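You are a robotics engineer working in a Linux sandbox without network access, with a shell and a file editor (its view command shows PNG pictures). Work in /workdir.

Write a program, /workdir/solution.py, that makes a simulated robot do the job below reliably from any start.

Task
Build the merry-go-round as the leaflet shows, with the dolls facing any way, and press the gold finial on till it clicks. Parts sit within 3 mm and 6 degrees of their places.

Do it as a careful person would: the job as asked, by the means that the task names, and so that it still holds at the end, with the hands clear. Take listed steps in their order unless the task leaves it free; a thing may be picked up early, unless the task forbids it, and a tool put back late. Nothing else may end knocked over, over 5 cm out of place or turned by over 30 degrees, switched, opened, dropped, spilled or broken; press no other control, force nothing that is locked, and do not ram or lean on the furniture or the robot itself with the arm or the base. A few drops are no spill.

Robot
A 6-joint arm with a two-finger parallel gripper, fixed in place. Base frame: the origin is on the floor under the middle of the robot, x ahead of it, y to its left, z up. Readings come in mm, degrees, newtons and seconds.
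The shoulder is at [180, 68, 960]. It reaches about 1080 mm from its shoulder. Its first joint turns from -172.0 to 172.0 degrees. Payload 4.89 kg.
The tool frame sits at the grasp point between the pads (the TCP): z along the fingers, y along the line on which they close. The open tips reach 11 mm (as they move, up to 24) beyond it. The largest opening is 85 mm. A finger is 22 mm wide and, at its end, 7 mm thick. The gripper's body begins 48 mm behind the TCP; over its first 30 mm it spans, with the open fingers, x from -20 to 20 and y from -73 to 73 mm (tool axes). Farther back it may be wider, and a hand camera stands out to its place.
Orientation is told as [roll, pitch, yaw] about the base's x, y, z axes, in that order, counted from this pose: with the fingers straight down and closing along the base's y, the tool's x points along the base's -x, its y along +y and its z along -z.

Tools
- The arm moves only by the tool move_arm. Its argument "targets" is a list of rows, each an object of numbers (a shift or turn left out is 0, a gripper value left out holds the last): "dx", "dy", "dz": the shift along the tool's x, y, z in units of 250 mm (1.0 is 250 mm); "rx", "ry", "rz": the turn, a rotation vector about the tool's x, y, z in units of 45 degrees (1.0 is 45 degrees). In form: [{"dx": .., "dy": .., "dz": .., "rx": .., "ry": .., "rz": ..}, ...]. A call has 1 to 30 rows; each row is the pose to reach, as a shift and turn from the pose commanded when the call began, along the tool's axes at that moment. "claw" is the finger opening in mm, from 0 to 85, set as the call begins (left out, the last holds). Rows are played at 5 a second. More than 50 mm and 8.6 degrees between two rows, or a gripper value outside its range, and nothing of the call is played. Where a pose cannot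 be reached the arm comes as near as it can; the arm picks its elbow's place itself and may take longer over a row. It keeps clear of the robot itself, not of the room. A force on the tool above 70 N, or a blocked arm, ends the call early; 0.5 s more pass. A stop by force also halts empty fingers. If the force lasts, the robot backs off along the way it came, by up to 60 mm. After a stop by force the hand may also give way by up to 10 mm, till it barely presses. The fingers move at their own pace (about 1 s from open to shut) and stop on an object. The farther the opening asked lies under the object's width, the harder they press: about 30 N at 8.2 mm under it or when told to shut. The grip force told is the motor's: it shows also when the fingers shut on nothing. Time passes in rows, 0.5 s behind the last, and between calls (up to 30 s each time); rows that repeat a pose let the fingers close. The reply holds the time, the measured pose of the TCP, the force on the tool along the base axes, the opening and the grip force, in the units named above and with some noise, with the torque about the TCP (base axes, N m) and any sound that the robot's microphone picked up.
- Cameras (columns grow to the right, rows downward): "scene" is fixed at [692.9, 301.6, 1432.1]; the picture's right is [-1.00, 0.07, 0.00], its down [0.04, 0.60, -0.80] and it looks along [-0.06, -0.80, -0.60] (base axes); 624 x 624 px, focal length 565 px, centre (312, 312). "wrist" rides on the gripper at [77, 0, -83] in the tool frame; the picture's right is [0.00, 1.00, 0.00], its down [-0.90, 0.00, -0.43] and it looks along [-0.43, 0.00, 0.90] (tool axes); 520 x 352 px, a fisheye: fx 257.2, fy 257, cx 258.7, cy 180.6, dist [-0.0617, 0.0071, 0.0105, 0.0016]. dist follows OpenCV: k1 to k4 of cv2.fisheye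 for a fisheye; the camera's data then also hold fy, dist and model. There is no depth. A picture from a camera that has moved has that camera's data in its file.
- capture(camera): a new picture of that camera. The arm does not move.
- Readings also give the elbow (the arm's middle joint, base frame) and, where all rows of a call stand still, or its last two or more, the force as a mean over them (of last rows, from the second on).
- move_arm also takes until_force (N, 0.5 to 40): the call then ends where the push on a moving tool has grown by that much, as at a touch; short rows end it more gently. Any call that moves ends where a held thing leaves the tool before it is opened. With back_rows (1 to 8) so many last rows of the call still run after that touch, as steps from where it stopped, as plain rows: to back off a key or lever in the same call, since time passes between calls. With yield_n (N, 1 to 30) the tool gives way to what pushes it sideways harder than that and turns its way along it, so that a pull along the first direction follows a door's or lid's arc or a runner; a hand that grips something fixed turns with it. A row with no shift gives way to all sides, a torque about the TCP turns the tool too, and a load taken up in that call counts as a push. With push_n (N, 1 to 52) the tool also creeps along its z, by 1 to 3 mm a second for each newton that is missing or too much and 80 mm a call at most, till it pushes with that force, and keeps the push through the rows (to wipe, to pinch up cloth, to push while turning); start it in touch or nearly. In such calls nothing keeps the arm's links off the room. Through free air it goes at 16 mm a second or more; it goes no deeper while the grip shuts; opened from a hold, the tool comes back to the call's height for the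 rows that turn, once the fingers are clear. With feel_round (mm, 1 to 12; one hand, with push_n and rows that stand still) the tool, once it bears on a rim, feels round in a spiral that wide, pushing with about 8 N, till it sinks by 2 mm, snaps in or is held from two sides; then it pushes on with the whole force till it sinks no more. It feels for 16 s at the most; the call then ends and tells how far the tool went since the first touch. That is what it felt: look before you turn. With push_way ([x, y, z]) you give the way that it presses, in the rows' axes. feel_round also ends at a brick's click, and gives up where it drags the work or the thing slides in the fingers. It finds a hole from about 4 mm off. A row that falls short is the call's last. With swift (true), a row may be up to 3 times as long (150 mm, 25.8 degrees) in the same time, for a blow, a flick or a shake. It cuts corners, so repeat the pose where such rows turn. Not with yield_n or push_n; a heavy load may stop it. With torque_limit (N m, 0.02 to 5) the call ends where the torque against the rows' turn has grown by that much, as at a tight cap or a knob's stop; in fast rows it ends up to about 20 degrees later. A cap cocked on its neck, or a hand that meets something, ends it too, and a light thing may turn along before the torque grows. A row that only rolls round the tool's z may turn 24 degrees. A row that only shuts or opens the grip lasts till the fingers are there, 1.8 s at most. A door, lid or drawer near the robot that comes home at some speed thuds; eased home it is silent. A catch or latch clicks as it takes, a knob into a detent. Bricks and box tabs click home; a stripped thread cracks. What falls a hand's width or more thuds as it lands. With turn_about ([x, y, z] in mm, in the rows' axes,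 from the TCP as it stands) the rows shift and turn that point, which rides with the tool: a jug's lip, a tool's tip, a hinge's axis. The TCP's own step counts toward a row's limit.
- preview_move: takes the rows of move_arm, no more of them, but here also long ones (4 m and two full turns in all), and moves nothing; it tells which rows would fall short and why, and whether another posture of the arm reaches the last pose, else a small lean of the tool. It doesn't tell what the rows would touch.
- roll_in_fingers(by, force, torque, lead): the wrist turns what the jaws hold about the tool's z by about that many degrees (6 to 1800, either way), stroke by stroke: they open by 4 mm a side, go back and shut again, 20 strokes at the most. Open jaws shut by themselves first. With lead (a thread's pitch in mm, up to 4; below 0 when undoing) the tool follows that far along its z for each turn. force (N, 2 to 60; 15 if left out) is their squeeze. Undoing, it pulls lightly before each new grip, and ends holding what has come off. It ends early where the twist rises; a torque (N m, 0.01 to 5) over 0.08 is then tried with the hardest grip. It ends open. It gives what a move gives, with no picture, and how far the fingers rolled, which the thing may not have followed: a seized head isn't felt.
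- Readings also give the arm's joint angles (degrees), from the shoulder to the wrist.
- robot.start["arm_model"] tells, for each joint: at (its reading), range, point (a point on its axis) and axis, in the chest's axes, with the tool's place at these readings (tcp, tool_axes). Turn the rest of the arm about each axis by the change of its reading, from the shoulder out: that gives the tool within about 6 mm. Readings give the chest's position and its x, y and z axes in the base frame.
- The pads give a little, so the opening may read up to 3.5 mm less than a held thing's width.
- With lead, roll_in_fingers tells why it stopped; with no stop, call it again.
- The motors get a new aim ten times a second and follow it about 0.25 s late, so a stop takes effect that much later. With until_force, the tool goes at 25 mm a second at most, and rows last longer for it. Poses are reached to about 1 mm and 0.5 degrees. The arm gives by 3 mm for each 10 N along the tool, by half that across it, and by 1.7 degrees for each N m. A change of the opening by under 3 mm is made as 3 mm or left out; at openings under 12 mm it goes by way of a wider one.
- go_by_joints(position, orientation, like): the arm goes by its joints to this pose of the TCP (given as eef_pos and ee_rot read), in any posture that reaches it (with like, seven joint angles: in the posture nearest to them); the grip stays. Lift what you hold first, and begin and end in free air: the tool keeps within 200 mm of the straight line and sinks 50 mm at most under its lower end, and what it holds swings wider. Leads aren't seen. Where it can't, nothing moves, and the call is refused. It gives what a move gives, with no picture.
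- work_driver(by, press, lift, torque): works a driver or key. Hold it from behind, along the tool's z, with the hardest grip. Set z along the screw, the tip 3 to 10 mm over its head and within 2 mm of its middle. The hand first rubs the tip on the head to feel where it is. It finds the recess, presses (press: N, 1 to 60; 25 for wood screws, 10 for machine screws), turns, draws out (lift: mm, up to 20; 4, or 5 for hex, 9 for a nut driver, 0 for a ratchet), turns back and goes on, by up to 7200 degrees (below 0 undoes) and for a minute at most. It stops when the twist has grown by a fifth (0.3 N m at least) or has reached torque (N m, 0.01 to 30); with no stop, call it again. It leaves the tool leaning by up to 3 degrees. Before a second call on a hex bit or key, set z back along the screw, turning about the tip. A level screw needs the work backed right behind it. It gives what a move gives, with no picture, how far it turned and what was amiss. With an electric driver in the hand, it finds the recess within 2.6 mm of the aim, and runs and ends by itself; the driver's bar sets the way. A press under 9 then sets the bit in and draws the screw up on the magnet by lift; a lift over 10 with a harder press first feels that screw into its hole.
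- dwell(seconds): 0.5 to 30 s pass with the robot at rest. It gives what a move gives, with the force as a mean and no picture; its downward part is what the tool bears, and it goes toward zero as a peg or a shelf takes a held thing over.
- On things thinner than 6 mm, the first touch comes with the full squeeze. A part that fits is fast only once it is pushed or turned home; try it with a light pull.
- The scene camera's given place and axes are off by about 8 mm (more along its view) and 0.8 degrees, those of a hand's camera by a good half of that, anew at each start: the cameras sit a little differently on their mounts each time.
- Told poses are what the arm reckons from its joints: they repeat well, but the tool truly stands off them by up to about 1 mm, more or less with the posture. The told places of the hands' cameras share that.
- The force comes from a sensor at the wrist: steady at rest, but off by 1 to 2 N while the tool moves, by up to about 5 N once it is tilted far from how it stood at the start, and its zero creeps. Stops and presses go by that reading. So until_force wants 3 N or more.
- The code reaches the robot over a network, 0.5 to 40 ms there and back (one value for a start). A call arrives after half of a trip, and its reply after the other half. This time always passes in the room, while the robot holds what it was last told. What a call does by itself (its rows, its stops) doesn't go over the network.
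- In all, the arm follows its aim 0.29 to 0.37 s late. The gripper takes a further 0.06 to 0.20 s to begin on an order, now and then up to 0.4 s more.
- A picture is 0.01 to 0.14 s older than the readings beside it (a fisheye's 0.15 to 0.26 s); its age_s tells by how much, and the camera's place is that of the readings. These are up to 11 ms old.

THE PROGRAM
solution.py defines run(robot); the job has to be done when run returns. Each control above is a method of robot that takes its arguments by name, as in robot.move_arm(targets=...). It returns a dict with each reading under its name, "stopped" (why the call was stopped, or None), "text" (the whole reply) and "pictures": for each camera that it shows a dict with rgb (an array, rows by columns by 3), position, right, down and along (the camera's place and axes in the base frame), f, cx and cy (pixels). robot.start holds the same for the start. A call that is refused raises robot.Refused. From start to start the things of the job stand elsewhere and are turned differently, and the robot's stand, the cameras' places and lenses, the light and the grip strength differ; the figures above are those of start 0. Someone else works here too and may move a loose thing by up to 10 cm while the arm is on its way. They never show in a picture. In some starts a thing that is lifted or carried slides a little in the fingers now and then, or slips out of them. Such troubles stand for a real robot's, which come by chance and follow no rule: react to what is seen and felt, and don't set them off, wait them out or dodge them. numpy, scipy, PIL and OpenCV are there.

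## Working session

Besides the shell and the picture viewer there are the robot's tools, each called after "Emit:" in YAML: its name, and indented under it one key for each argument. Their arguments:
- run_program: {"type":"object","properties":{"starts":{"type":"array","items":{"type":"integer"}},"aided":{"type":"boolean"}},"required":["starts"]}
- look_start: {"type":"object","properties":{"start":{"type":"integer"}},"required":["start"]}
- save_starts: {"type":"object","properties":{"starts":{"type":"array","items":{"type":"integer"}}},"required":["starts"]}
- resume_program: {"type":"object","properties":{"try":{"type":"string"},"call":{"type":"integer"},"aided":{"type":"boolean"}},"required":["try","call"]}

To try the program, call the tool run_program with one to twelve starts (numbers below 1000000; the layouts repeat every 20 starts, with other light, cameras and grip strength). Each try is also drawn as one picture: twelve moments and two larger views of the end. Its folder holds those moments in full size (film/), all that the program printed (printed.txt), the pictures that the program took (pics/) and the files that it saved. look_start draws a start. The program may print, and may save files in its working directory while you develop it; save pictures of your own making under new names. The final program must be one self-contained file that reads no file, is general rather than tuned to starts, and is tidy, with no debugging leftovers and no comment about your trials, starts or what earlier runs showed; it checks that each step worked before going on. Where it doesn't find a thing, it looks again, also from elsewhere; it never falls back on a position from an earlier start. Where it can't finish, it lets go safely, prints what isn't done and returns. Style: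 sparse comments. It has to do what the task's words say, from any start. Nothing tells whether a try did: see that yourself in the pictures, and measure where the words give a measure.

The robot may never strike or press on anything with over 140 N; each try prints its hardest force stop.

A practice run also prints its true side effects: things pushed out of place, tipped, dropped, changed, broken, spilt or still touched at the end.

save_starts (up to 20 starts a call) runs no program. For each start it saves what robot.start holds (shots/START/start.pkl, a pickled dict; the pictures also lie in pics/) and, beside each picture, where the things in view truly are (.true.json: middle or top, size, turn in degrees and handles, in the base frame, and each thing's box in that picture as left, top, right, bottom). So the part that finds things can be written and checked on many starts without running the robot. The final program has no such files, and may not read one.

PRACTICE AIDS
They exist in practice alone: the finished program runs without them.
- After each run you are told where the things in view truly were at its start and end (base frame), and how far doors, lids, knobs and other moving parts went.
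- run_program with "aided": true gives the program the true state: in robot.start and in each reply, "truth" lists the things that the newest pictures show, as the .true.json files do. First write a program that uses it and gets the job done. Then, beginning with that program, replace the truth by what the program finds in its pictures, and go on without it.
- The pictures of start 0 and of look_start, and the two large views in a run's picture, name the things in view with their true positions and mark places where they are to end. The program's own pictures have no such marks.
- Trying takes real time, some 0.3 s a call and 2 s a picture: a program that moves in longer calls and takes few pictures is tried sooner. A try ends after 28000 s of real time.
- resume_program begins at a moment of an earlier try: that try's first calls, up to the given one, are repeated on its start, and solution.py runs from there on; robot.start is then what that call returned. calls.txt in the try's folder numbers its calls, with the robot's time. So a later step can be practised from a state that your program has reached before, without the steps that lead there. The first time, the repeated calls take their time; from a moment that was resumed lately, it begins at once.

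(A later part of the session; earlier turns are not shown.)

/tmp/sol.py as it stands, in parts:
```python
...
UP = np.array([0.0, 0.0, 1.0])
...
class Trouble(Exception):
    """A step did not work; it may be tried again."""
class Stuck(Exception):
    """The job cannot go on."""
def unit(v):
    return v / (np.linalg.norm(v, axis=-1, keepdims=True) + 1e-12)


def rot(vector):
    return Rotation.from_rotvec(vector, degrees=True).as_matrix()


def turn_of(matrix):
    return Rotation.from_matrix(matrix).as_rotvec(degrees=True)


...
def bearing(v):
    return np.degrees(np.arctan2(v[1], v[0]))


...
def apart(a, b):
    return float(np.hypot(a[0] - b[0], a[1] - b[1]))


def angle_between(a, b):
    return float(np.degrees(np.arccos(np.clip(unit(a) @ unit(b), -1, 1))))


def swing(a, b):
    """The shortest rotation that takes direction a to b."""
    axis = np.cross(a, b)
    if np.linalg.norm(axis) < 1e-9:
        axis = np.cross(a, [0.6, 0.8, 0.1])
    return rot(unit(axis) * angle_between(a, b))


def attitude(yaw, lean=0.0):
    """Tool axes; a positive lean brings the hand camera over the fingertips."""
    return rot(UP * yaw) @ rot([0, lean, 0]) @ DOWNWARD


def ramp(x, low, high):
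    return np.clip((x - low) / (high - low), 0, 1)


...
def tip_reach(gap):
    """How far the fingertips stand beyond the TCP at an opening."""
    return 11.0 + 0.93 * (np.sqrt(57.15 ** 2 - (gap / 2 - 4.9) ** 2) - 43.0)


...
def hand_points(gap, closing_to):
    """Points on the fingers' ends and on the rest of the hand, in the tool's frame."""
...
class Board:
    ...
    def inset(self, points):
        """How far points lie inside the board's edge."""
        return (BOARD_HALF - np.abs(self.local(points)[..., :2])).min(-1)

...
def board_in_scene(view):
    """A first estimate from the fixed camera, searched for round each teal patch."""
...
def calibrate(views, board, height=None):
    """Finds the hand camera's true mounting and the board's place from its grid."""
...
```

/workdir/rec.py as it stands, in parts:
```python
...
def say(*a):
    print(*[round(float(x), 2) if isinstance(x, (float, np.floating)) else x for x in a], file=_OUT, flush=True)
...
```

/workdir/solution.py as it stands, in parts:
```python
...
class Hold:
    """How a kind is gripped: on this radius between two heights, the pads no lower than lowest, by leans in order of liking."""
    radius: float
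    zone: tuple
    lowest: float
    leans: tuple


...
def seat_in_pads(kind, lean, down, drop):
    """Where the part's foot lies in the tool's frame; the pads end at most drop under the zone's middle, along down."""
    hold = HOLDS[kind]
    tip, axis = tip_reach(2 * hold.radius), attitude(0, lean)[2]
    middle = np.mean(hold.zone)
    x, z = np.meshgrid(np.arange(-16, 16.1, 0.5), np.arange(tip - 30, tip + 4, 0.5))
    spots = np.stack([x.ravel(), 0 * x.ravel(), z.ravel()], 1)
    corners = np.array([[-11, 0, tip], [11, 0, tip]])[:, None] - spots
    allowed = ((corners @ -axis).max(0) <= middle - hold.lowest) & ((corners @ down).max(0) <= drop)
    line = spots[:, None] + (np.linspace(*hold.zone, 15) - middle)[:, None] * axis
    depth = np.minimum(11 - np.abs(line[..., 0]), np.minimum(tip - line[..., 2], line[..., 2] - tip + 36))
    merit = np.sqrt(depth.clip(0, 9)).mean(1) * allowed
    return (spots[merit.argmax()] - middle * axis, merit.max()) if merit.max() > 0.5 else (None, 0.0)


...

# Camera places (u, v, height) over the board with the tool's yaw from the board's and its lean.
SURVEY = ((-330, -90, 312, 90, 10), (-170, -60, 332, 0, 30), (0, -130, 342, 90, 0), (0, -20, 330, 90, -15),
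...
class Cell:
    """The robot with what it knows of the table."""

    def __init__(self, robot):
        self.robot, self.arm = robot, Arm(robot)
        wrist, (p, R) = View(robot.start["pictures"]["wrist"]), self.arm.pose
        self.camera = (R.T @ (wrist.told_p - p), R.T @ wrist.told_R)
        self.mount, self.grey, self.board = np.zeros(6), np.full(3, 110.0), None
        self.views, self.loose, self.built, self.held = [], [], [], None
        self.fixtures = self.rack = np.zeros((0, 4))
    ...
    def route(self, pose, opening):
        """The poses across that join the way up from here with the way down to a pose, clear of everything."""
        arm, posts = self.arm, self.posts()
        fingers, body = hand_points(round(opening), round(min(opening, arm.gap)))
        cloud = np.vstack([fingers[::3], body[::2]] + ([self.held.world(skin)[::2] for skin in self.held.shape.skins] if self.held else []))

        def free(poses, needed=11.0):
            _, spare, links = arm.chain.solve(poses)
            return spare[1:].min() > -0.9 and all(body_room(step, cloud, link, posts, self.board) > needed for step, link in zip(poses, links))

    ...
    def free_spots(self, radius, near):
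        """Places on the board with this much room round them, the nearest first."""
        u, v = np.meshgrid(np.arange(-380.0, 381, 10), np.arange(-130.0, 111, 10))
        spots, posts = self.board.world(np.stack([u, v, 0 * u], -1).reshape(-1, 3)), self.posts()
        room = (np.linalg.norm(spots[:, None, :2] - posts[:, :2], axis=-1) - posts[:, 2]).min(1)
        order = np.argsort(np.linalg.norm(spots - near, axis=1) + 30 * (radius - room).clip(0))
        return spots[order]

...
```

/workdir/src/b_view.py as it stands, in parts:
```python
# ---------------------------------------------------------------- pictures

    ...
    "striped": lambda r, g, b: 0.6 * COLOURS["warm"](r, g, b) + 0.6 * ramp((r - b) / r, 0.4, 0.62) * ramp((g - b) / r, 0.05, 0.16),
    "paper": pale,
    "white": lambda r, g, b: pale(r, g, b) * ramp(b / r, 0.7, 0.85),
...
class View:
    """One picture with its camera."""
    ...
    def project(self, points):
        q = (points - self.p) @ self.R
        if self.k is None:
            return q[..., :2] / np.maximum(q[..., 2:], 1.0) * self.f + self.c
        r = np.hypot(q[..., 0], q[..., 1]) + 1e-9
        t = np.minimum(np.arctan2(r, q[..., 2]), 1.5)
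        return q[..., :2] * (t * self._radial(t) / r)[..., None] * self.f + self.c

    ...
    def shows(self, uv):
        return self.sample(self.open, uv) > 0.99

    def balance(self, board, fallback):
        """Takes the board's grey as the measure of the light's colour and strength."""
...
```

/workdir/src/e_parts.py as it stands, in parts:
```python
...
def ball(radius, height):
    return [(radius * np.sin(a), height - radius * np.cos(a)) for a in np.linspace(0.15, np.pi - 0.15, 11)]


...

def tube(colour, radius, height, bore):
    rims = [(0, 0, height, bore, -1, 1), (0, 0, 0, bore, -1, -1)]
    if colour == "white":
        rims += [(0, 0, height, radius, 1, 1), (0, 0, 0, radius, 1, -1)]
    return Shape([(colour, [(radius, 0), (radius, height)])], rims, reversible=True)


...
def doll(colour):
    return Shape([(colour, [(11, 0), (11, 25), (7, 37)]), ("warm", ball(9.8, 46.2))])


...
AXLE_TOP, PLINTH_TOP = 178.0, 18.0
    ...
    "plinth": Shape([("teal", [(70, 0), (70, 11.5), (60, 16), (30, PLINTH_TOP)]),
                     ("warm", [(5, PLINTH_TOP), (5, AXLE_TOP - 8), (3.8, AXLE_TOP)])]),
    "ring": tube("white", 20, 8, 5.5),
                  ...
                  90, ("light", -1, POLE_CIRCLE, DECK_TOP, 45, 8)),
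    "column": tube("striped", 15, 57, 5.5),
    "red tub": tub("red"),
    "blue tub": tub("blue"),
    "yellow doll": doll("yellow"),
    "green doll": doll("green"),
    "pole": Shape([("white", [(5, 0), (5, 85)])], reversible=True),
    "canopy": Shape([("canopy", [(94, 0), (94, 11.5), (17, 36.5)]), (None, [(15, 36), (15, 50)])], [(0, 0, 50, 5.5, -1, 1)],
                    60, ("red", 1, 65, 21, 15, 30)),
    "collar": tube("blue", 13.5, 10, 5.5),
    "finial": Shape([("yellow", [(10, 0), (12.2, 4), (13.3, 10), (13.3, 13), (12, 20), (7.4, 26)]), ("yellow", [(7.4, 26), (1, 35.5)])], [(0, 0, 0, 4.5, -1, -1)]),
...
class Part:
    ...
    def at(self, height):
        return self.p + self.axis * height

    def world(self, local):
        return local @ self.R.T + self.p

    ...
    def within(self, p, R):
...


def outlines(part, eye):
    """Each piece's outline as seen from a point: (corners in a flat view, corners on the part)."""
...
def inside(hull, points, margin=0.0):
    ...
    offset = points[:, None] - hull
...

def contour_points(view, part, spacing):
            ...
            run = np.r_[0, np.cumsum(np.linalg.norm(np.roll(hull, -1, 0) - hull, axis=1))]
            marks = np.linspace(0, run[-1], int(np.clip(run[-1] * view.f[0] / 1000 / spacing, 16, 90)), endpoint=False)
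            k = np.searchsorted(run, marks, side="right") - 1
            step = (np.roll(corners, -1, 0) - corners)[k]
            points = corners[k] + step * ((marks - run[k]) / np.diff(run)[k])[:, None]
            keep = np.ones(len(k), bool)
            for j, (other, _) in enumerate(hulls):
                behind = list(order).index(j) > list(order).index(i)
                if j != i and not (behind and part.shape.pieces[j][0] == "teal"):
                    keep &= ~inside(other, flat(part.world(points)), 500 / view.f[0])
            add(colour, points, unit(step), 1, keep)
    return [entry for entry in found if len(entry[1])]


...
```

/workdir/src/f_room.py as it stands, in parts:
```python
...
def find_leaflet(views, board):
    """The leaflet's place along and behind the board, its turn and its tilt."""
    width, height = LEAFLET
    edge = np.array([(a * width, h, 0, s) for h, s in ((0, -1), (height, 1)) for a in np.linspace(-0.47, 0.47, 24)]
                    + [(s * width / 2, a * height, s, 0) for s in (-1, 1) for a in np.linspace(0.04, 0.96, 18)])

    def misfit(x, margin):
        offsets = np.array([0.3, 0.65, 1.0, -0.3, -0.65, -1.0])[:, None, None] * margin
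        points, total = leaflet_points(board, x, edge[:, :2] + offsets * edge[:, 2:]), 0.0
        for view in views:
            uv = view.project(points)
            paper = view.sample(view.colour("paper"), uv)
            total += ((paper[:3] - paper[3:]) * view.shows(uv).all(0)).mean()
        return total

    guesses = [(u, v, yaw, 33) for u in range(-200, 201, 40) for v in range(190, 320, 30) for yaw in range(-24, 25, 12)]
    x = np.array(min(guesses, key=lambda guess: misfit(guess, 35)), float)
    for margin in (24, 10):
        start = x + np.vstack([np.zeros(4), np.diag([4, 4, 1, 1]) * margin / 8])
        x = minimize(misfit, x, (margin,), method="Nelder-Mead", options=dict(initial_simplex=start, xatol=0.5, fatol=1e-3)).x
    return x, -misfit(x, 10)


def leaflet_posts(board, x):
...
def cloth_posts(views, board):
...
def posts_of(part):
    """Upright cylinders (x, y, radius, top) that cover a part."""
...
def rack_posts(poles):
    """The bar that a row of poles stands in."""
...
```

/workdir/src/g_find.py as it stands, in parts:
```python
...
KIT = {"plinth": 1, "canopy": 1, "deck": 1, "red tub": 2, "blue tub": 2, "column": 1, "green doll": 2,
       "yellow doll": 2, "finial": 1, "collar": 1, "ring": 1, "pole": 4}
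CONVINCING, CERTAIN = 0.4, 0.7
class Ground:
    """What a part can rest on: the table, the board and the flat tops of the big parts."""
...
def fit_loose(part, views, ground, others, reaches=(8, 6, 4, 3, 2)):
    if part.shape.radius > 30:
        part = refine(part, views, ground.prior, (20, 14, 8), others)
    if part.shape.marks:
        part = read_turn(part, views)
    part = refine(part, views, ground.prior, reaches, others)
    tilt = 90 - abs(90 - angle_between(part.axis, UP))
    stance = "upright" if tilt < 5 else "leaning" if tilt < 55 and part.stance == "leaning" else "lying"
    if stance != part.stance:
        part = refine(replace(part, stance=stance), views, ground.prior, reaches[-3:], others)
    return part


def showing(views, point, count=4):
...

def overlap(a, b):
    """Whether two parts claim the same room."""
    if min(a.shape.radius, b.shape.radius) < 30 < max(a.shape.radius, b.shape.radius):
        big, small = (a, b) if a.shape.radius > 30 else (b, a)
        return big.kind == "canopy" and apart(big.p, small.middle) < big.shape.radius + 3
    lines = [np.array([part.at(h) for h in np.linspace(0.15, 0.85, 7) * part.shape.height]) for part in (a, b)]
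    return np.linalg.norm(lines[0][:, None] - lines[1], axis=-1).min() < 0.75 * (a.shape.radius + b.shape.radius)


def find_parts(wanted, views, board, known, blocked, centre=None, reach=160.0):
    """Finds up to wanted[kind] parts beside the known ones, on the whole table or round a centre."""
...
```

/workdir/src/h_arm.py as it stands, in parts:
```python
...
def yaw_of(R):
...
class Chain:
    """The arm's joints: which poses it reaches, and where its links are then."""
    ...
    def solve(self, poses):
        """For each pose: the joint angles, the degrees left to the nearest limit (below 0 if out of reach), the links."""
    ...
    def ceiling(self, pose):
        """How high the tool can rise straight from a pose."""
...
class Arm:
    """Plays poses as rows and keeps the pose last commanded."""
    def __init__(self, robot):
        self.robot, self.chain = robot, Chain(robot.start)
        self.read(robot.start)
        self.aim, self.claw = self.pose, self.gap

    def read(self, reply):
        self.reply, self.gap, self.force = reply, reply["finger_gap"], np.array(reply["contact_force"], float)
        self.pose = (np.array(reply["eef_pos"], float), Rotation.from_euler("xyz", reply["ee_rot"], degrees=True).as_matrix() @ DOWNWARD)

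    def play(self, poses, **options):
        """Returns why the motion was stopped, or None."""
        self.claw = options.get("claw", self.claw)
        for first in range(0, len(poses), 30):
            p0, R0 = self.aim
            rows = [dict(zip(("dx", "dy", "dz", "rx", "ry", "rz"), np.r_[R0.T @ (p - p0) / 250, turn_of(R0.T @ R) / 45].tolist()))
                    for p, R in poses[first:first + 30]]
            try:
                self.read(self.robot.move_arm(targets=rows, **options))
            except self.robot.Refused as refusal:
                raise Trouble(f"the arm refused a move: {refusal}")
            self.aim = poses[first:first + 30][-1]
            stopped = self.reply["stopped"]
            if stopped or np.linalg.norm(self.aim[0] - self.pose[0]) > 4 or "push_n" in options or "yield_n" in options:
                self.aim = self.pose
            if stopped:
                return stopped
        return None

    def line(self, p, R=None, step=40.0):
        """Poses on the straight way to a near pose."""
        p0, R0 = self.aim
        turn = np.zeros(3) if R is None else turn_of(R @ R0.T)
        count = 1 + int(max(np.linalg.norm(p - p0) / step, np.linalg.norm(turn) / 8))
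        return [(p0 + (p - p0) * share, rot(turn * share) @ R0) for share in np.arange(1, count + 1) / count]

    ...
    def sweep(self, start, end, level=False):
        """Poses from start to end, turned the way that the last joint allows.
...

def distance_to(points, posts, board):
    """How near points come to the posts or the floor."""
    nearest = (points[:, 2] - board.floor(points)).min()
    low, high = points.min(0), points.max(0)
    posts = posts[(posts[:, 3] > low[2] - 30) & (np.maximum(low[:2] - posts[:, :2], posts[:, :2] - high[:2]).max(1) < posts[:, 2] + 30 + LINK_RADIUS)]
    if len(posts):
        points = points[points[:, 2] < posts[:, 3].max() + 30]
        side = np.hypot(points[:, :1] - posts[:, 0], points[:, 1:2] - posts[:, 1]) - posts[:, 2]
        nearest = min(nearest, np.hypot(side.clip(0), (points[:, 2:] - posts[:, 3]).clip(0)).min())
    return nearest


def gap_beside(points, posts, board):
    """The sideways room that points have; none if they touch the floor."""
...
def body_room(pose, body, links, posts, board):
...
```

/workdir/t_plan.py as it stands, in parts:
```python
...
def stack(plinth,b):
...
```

```bash
cd /workdir && python3 - <<'E'
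import re
def sub(f,a,b):
    s=open(f).read(); assert a in s,(f,a); open(f,'w').write(s.replace(a,b))
sub('src/b_view.py','''    "paper": pale,''','''    "orange": lambda r, g, b: -g / r,
    "head": lambda r, g, b: np.interp(g / r, (0.36, 0.48, 0.76, 0.88), (0, 1, 1, 0)) * ramp((g - b) / r, 0.04, 0.12) * ramp(b / r, 0.08, 0.18),
    "paper": pale,''')
sub('src/e_parts.py','("warm", ball(9.8, 46.2))','("head", ball(9.8, 46.2))')
sub('src/e_parts.py','''def tube(colour, radius, height, bore):''','''def tube(colour, radius, height, bore, *pattern):''')
sub('src/e_parts.py','rims, reversible=True)','rims, *pattern, reversible=True)')
sub('src/e_parts.py','tube("striped", 15, 57, 5.5)','tube("striped", 15, 56, 5.5, 60, ("orange", 1, 10.5, 56, 15, 30))')
sub('src/e_parts.py','[(5, 0), (5, 85)]','[(5, 0), (5, 84)]')
sub('src/e_parts.py','(None, [(15, 36), (15, 50)])','(None, [(16, 36), (16, 50)])')
sub('src/e_parts.py','tube("blue", 13.5, 10, 5.5)','tube("blue", 13.7, 10, 5.5)')
sub('src/e_parts.py','''not (behind and part.shape.pieces[j][0] == "teal")''','''not (behind and part.shape.pieces[j][0] not in (None, colour))''')
sub('src/e_parts.py','''[(5, PLINTH_TOP), (5, AXLE_TOP - 8), (3.8, AXLE_TOP)]''','''[(5, PLINTH_TOP), (5, AXLE_TOP - 11), (4, AXLE_TOP)]''')
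sub('src/g_find.py','''    if part.shape.marks:
''','''    if part.shape.marks and part.stance != "lying":
''')
E
cat > src/i_grip.py <<'E'


# ---------------------------------------------------------------- choosing grips

LIFT = 72.0


@dataclass
class Hold:
    """How a kind is gripped: on this radius between two heights, the pads no lower than lowest, by leans in order of liking."""
    radius: float
    zone: tuple
    lowest: float
    leans: tuple


ANY_LEAN = (0, 15, -15, 30, 45, -30, 56, -40, -50, 64)
SLIM_LEAN = (0, 15, -15, -30, 58, 24, -40, 66, -50, 50, 40)
LYING_LEAN = (90, 70, 110, 55, 125, 40, 140)
HOLDS = {
    "ring": Hold(20, (1, 8), 1.0, (54, 58, -40)),
    "deck": Hold(15, (17, 32), 17.2, (50, 55, -40)),
    "column": Hold(15, (15, 50), 12, (58, 52, 64, -40, 45, -50)),
    "red tub": Hold(20, (9, 22), 9, ANY_LEAN),
    "blue tub": Hold(20, (9, 22), 9, ANY_LEAN),
    "yellow doll": Hold(11, (13, 25), 13, SLIM_LEAN),
    "green doll": Hold(11, (13, 25), 13, SLIM_LEAN),
    "pole": Hold(5, (35, 65), 35, SLIM_LEAN),
    "canopy": Hold(16, (38, 50), 38.2, ANY_LEAN),
    "collar": Hold(13.7, (1, 10), 1.0, ANY_LEAN),
    "finial": Hold(13.2, (8, 15), 0.0, (72, 64, 78, 55, 45, -45, -55)),
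}


@dataclass
class Grip:
    """A planned grip: the tool's pose, the opening to come with, the part in the tool's frame and the last joint's angle."""
    pose: tuple
    opening: float
    held: Part
    roll: float
    cost: float


def seat_in_pads(kind, lean, down, drop):
    """Where the part's foot lies in the tool's frame; the pads end at most drop under the zone's middle, along down."""
    hold = HOLDS[kind]
    tip, axis = tip_reach(2 * hold.radius), attitude(0, lean)[2]
    middle = np.mean(hold.zone)
    x, z = np.meshgrid(np.arange(-16, 16.1, 0.5), np.arange(tip - 30, tip + 4, 0.5))
    spots = np.stack([x.ravel(), 0 * x.ravel(), z.ravel()], 1)
    corners = np.array([[-11, 0, tip], [11, 0, tip]])[:, None] - spots
    allowed = ((corners @ -axis).max(0) <= middle - hold.lowest) & ((corners @ down).max(0) <= drop)
    line = spots[:, None] + (np.linspace(*hold.zone, 15) - middle)[:, None] * axis
    depth = np.minimum(11 - np.abs(line[..., 0]), np.minimum(tip - line[..., 2], line[..., 2] - tip + 36))
    merit = np.sqrt(depth.clip(0, 9)).mean(1) * allowed
    return (spots[merit.argmax()] - middle * axis, merit.max()) if merit.max() > 0.5 else (None, 0.0)


def tool_for(held, goal):
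    R = goal.R @ held.R.T
    return goal.p - R @ held.p, R


def turned(part):
    """The poses of an upright part that look the same."""
    return [replace(part, R=part.R @ rot(UP * turn)) for turn in np.arange(0, 360, part.shape.period or 10)]


def rate(chain, poses, helds, lift, rooms, posts, board):
    """Grips for those poses where the hand fits with one of these rooms round the part, and can rise by lift."""
    width = 2 * HOLDS[helds[0].kind].radius
    angles, spares, links = chain.solve(poses)
    above = chain.solve([(p + UP * lift, R) for p, R in poses])[1]
    spares = np.where(above > 0, np.minimum(spares, above + 5), -1)
    grips = []
    for i in np.flatnonzero(spares > 0):
        options = []
        for opening in width + np.array(rooms):
            fingers, body = hand_points(opening, width)
            beside = gap_beside(fingers @ poses[i][1].T + poses[i][0], posts, board)
            room = body_room(poses[i], body, links[i], posts, board) if beside > 1.5 else 0.0
            if room > 3.5:
                cost = 30 * np.exp(-beside / 3) + 30 * np.exp(-room / 6) + 8 * np.exp(-spares[i] / 8) + 0.3 * (width + rooms[0] - opening)
                options.append(Grip(poses[i], opening, helds[i], angles[i, 5], cost))
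                if beside > (opening - width) / 2 - 2:
                    break
        grips += sorted(options, key=lambda grip: grip.cost)[:1]
    return grips


def picks_of(chain, part, lean, posts, ground):
    """The ways to take a part by one lean between the tool and the part's axis."""
    hold, shape = HOLDS[part.kind], part.shape
    ends = [part] + [replace(part, p=part.at(shape.height), R=part.R @ rot([180, 0, 0]))] * shape.reversible
    poses, helds, extras = [], [], []
    for end in ends:
        lying = part.stance == "lying"
        if lying:
            frame = rot(UP * bearing(end.axis)) @ rot([0, angle_between(end.axis, UP), 0])
            spins = [side + roll for side in (0, 180) for roll in (0, -15, 15, -30, 30)]
        elif shape.period:
            frame, spins = end.R, shape.marks[4] + np.arange(0, 360, 30)
        else:
            frame, spins = swing(UP, end.axis), np.arange(0, 360, 10)
        for spin in spins:
            R = frame @ rot(UP * spin) @ attitude(0, lean)
            if R[2, 2] < -0.3:
                centre = end.at(np.mean(hold.zone))
                sides = centre + np.outer([-1, 1], R[:, 1]) * (hold.radius + 7)
                drop = (sides[:, 2] - np.maximum(ground.level(sides), ground.level(centre) if lying else -np.inf)).min() - 1.0
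                foot, merit = seat_in_pads(part.kind, lean, -R[2], drop)
                if foot is not None:
                    poses.append((end.p - R @ foot, R))
                    helds.append(end.within(*poses[-1]))
                    extras.append(25 * abs(R[2, 1]) + 3 * (3 - merit))
    grips = rate(chain, poses, helds, LIFT, (18, 10), posts, ground.board) if poses else []
    return [replace(grip, cost=grip.cost + extras[helds.index(grip.held)]) for grip in grips]


def places_for(chain, held, goals, posts, board):
    """The ways to set a held part down in one of these poses."""
    lift = max(board.z + AXLE_TOP + 20 - goals[0].p[2], 50)
    return rate(chain, [tool_for(held, goal) for goal in goals], [held] * len(goals), lift, (7,), posts, board)


def plan_grip(arm, part, goals, leans, posts_now, posts_then, ground):
    """The best way to take a part such that it can be set down in one of the goals, or None."""
    best = None
    alike = not part.shape.period and all(goal.axis[2] > 0.99 for goal in goals)
    for rank, lean in enumerate(leans):
        if best and best.cost < 2.0 * rank + 4:
            break
        picks = [replace(grip, cost=grip.cost + 2.0 * rank + np.linalg.norm(turn_of(grip.pose[1] @ arm.aim[1].T)) / 30)
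                 for grip in picks_of(arm.chain, part, lean, posts_now, ground)]
        known = {}
        for i, grip in enumerate(sorted(picks, key=lambda grip: grip.cost)[:10]):
            if best and best.cost < grip.cost:
                break
            key = tuple(grip.held.p.round(1)) if alike else i
            if key not in known:
                known[key] = places_for(arm.chain, grip.held, goals, posts_then, ground.board)
            total = grip.cost + min((place.cost + abs(place.roll - grip.roll) / 60 for place in known[key]), default=np.inf)
            if total < (best.cost if best else np.inf):
                best = replace(grip, cost=total)
    return best
E
cat > src/j_cell.py <<'E'


# ---------------------------------------------------------------- looking and moving

# Camera places (u, v, height) over the board with the tool's yaw from the board's and its lean.
SURVEY = ((-330, -90, 312, 90, 10), (-170, -60, 332, 0, 30), (0, -130, 342, 90, 0), (0, -20, 330, 90, -15),
          (170, -60, 332, 180, 30), (330, -90, 312, 90, 10), (250, -50, 292, 35, -15))


class Cell:
    """The robot with what it knows of the table."""

    def __init__(self, robot):
        self.robot, self.arm = robot, Arm(robot)
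        wrist, (p, R) = View(robot.start["pictures"]["wrist"]), self.arm.pose
        self.camera = (R.T @ (wrist.told_p - p), R.T @ wrist.told_R)
        self.mount, self.grey, self.board = np.zeros(6), np.full(3, 110.0), None
        self.loose, self.built, self.held = [], [], None
        self.fixtures = self.rack = np.zeros((0, 4))

    def look(self):
        picture = self.robot.capture(camera="wrist")["pictures"]["wrist"]
        told = View(picture)
        R = told.told_R @ self.camera[1].T
        view = View(picture, self.mount, (told.told_p - R @ self.camera[0], R), self.arm.gap)
        view.balance(self.board, self.grey)
        self.grey = view.grey
        return view

    def others(self, part=None):
        return [other for other in self.loose + self.built if other is not part]

    def posts(self, without=(), extra=()):
        parts = [part for part in self.others() + list(extra) if part not in without]
        return np.vstack([self.fixtures, self.rack] + [posts_of(part) for part in parts])

    def ground(self, part=None):
        return Ground(self.board, self.others(part))

    def blanket(self, height):
        return np.array([[*self.board.centre[:2], 900.0, self.board.z + height]])

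    def route(self, pose, opening):
        """The poses across that join the way up from here with the way down to a pose, clear of everything."""
        arm = self.arm
        posts = np.vstack([self.posts(), self.blanket(50 if apart(arm.aim[0], pose[0]) > 40 else -20)])
        fingers, body = hand_points(round(opening), round(min(opening, arm.gap)))
        between = [self.held.world(skin)[::2] for skin in self.held.shape.skins] if self.held else [fingers[::6] * [1, 0.5, 1], fingers[::6] * [1, 0, 1]]
        cloud = np.vstack([fingers[::3], body[::2]] + between)

        def free(poses):
            for dense in (poses, subdivided(poses, 4)):
                _, spare, links = arm.chain.solve(dense)
                needed = 6.0 if len(poses) < 3 else 10.0
                if spare[1:].min() < -0.9 or any(body_room(step, cloud, link, posts, self.board) < needed for step, link in zip(dense, links)):
                    return False
            return True

        def join(start, end, rises):
            for heights in rises:
                ends = [(np.r_[p[:2], max(p[2], height)], R) for (p, R), height in zip((start, end), heights)]
                for level in (True, False) if self.held else (False,):
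                    across = arm.sweep(*ends, level)
                    if free(across):
                        return across
            return None

        ceilings = [arm.chain.ceiling(end) for end in (arm.aim, pose)]
        heights = np.arange(min(arm.aim[0][2], pose[0][2], self.board.z + 330), self.board.z + 340, 18)
        across = join(arm.aim, pose, [np.minimum(height, ceilings) for height in heights])
        if across:
            return across
        outward = unit(((arm.aim[0] + pose[0]) / 2 - arm.chain.points[0]) * [1, 1, 0])
        for out, height, lean in ((640, 250, 0), (700, 300, 20), (560, 330, 0)):
            for yaw in (yaw_of(arm.aim[1]), yaw_of(pose[1]), bearing(outward)):
                via = (np.r_[(arm.chain.points[0] + outward * out)[:2], self.board.z + height], rot(np.cross(outward, UP) * lean) @ attitude(yaw))
                first = join(arm.aim, via, [(min(height, ceilings[0]), 0) for height in heights[::2]])
                second = first and join(via, pose, [(0, min(height, ceilings[1])) for height in heights[::2]])
                if second:
                    return first + second
        raise Trouble("there is no free way to the next pose")

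    def travel(self, pose, claw=None):
        arm = self.arm
        options = {} if claw is None else {"claw": claw}
        top, *across = self.route(pose, max(arm.gap, claw or 0))
        if top[0][2] > arm.aim[0][2] + 0.5:
            arm.go(arm.line(top[0], step=35))
        if across[-1][0][2] > pose[0][2] + 0.5:
            arm.go(across, **options)
            across, options = arm.line(*pose, step=30), {}
        arm.go(across + [pose] * 2, **options)

    def look_from(self, eye, yaw, lean):
        R = attitude(yaw, lean)
        self.travel((eye - R @ self.camera[0], R), None if self.held else 85)
        return self.look()

    def look_at(self, point, earlier=(), distance=270.0):
        """A view of a point from a new side."""
        options = []
        for yaw in range(0, 360, 30):
            for lean in (0, -12, 50):
                R = attitude(yaw, lean)
                eye = point - distance * (R @ self.camera[1])[:, 2]
                novelty = min([angle_between(eye - point, view.p - point) for view in earlier] + [40])
                options.append((np.linalg.norm(turn_of(R @ self.arm.aim[1].T)) - 12 * novelty, (eye - R @ self.camera[0], R), (eye, yaw, lean)))
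        options.sort(key=lambda option: option[0])
        _, spares, links = self.arm.chain.solve([pose for _, pose, _ in options])
        posts, cloud = self.posts(), np.vstack(hand_points(85, 0))[::2]
        for (_, pose, place), spare, link in zip(options, spares, links):
            if spare > 3 and body_room(pose, cloud, link, posts, self.board) > 20:
                return self.look_from(*place)
        raise Trouble("there is no place to look from")

    def overview(self):
        return [self.look_from(self.board.world([u, v, height]), self.board.yaw + yaw, lean) for u, v, height, yaw, lean in SURVEY]

    def free_spots(self, radius, near, without=()):
        """Places on the board with this much room round them, the nearest first."""
        u, v = np.meshgrid(np.arange(-380.0, 381, 10), np.arange(-130.0, 111, 10))
        spots, posts = self.board.world(np.stack([u, v, 0 * u], -1).reshape(-1, 3)), self.posts(without)
        room = np.minimum((np.linalg.norm(spots[:, None, :2] - posts[:, :2], axis=-1) - posts[:, 2]).min(1), self.board.inset(spots) + 25)
        return spots[np.argsort(np.linalg.norm(spots - near, axis=1) + 30 * (radius - room).clip(0))]

    def touch_board(self):
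        """The board's height as the shut fingertips feel it, or None."""
        arm = self.arm
        spot = self.free_spots(45, self.board.world([0, -100, 0]))[0]
        self.travel((spot + UP * (tip_reach(0) + 62), attitude(self.board.yaw + 90)), claw=0)
        touched = arm.shift(-52 * UP, step=5, until_force=6) or arm.shift(-18 * UP, step=1.5, until_force=4)
        height = arm.pose[0][2] - tip_reach(0)
        arm.shift(60 * UP)
        return height if touched and abs(height - self.board.z) < 4 else None

    def survey(self):
        """Finds the board, the hand camera's mounting, the things to keep clear of and the parts."""
        scene = View(self.robot.start["pictures"]["scene"])
        for shift in ([0, 0, 60], [0, 120, 0], None):
            self.board = board_in_scene(scene)
            if self.board:
                break
            if shift is None:
                raise Stuck("the project board is not to be seen")
            self.arm.shift(np.array(shift, float))
            scene = View(self.robot.capture(camera="scene")["pictures"]["scene"])
        for _ in range(3):
            self.fixtures = self.blanket(AXLE_TOP + 5)
            views = self.overview()
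            mount, self.board, agreeing, error = calibrate(views, self.board)
            say("calibration", agreeing, error, self.board.x)
            if agreeing > 300 and error < 0.45:
                break
        else:
            raise Stuck("the board's grid is not to be seen")
        for view in views + [scene]:
            view.balance(self.board, self.grey)
        self.fixtures = np.vstack([leaflet_posts(self.board, find_leaflet(views + [scene], self.board)), cloth_posts(views, self.board)])
        self.loose = find_parts(KIT, views, self.board, [], self.fixtures)
        self.note_rack()
        height = self.touch_board()
        self.mount, self.board, _, _ = calibrate(views, self.board, height)
        say("board", self.board.x, "felt", height); say("mount", self.mount)
        self.loose = [self.refit(part, views) for part in self.loose]

    def note_rack(self):
        poles = [part for part in self.loose if part.sunk and part.score > CONVINCING]
        if len(poles) == KIT["pole"] or (poles and not len(self.rack)):
            self.rack = rack_posts(poles)

    def refit(self, part, views, reaches=(8, 6, 4, 3, 2)):
        return fit_loose(part, showing(views, part.middle), self.ground(part), self.others(part), reaches)

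    def missing(self):
        """How many parts of each kind are not known for sure to be somewhere."""
        known = self.built + [part for part in self.loose if part.score > CONVINCING] + [self.held] * bool(self.held)
        return {kind: count - sum(part.kind == kind for part in known) for kind, count in KIT.items()}

    def take_stock(self, views, centre=None, reach=170.0):
        """Checks the loose parts that the views show and finds those that are missing, round a centre or anywhere."""
        for i, part in enumerate(self.loose):
            near = [view for view in views if in_sight(view, part, self.others(part))]
            if near and (centre is None or apart(part.middle, centre) < reach):
                fit = self.refit(part, near)
                say("   stock", part.kind, part.p, "->", fit.p, round(fit.score, 2))
                self.loose[i] = fit if fit.score > CONVINCING else replace(part, score=0.0)
        wanted = self.missing()
        if any(count > 0 for count in wanted.values()):
            sure = self.built + [part for part in self.loose if part.score > CONVINCING]
            for part in find_parts(wanted, views, self.board, sure, self.fixtures, centre, reach):
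                doubted = [old for old in self.loose if old.kind == part.kind and old.score <= CONVINCING]
                if doubted:
                    self.loose.remove(min(doubted, key=lambda old: apart(old.p, part.p)))
                self.loose.append(part)
                say("   found", part.kind, part.stance, part.p, round(part.score, 2))
            self.note_rack()

    def search(self, kind, centre):
        """Looks for the missing parts of a kind, first round a place and then all over the table."""
        views = []
        for _ in range(3 if centre is not None else 0):
            views.append(self.look_at(np.r_[centre[:2], self.board.z], views))
            self.take_stock(views, centre, 220)
            if self.missing()[kind] <= 0:
                return
        self.take_stock(views + self.overview())
        for u, v in ((-300, 170), (300, 170), (0, 130), (-430, 0), (430, 0), (-250, -200), (250, -200), (0, -200)):
            if self.missing()[kind] <= 0:
                return
            spot, views = self.board.world([u, v, 0]), []
            for _ in range(2):
                views.append(self.look_at(spot, views, 300))
            self.take_stock(views, spot, 220)
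E
python3 - <<'E'
def sub(f,a,b):
    s=open(f).read(); assert a in s,(f,a); open(f,'w').write(s.replace(a,b))
sub('src/f_room.py','    return x, -misfit(x, 10)\n','    return x\n')
sub('src/g_find.py','''def overlap(a, b):''','''def in_sight(view, part, others):
    """Whether a view shows most of a part, near enough to judge by."""
    points = part.world(np.vstack(part.shape.skins))[::3]
    shown = view.shows(view.project(points))
    for other in others:
        if np.linalg.norm(other.middle - view.p) < np.linalg.norm(part.middle - view.p) and other.at(other.shape.height)[2] > part.middle[2]:
            flat, hulls = outlines(other, view.p)
            for hull, _ in hulls:
                shown &= ~inside(hull, flat(points))
    return shown.mean() > 0.8 and np.linalg.norm(part.middle - view.p) < 420


def overlap(a, b):''')
sub('src/h_arm.py','''    def line(self, p''','''    def go(self, poses, **options):
        stopped = self.play(poses, **options)
        if stopped:
            raise Trouble(f"a move was {stopped}")

    def line(self, p''')
sub('src/h_arm.py','''def distance_to(''','''def subdivided(poses, count):
    return [(p + (q - p) * share, rot(turn_of(S @ R.T) * share) @ R)
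            for (p, R), (q, S) in zip(poses, poses[1:]) for share in np.arange(count) / count] + poses[-1:]


def distance_to(''')
sub('src/h_arm.py','''        self.reply, self.gap,''','''        self.heard += str(reply.get("heard", ""))
        self.reply, self.gap,''')
sub('src/h_arm.py','''        self.robot, self.chain = robot, Chain(robot.start)''','''        self.robot, self.chain, self.heard = robot, Chain(robot.start), ""''')
sub('src/h_arm.py','''        self.aim, self.claw = self.pose, self.gap''','''        self.aim = self.pose''')
sub('src/h_arm.py','''        self.claw = options.get("claw", self.claw)
''','')
E
grep -n "find_leaflet" *.py | head -3
```

```text
solution.py:640:def find_leaflet(views, board):
solution.py:1260:        self.fixtures = np.vstack([leaflet_posts(self.board, find_leaflet(self.views + [scene], self.board)[0]), cloth_posts(self.views, self.board)])
t_find.py:5:    t=time.time(); x,sc_=find_leaflet(vs+[sc],b); L=leaflet_posts(b,x); C=cloth_posts(vs,b); t1=time.time()
```

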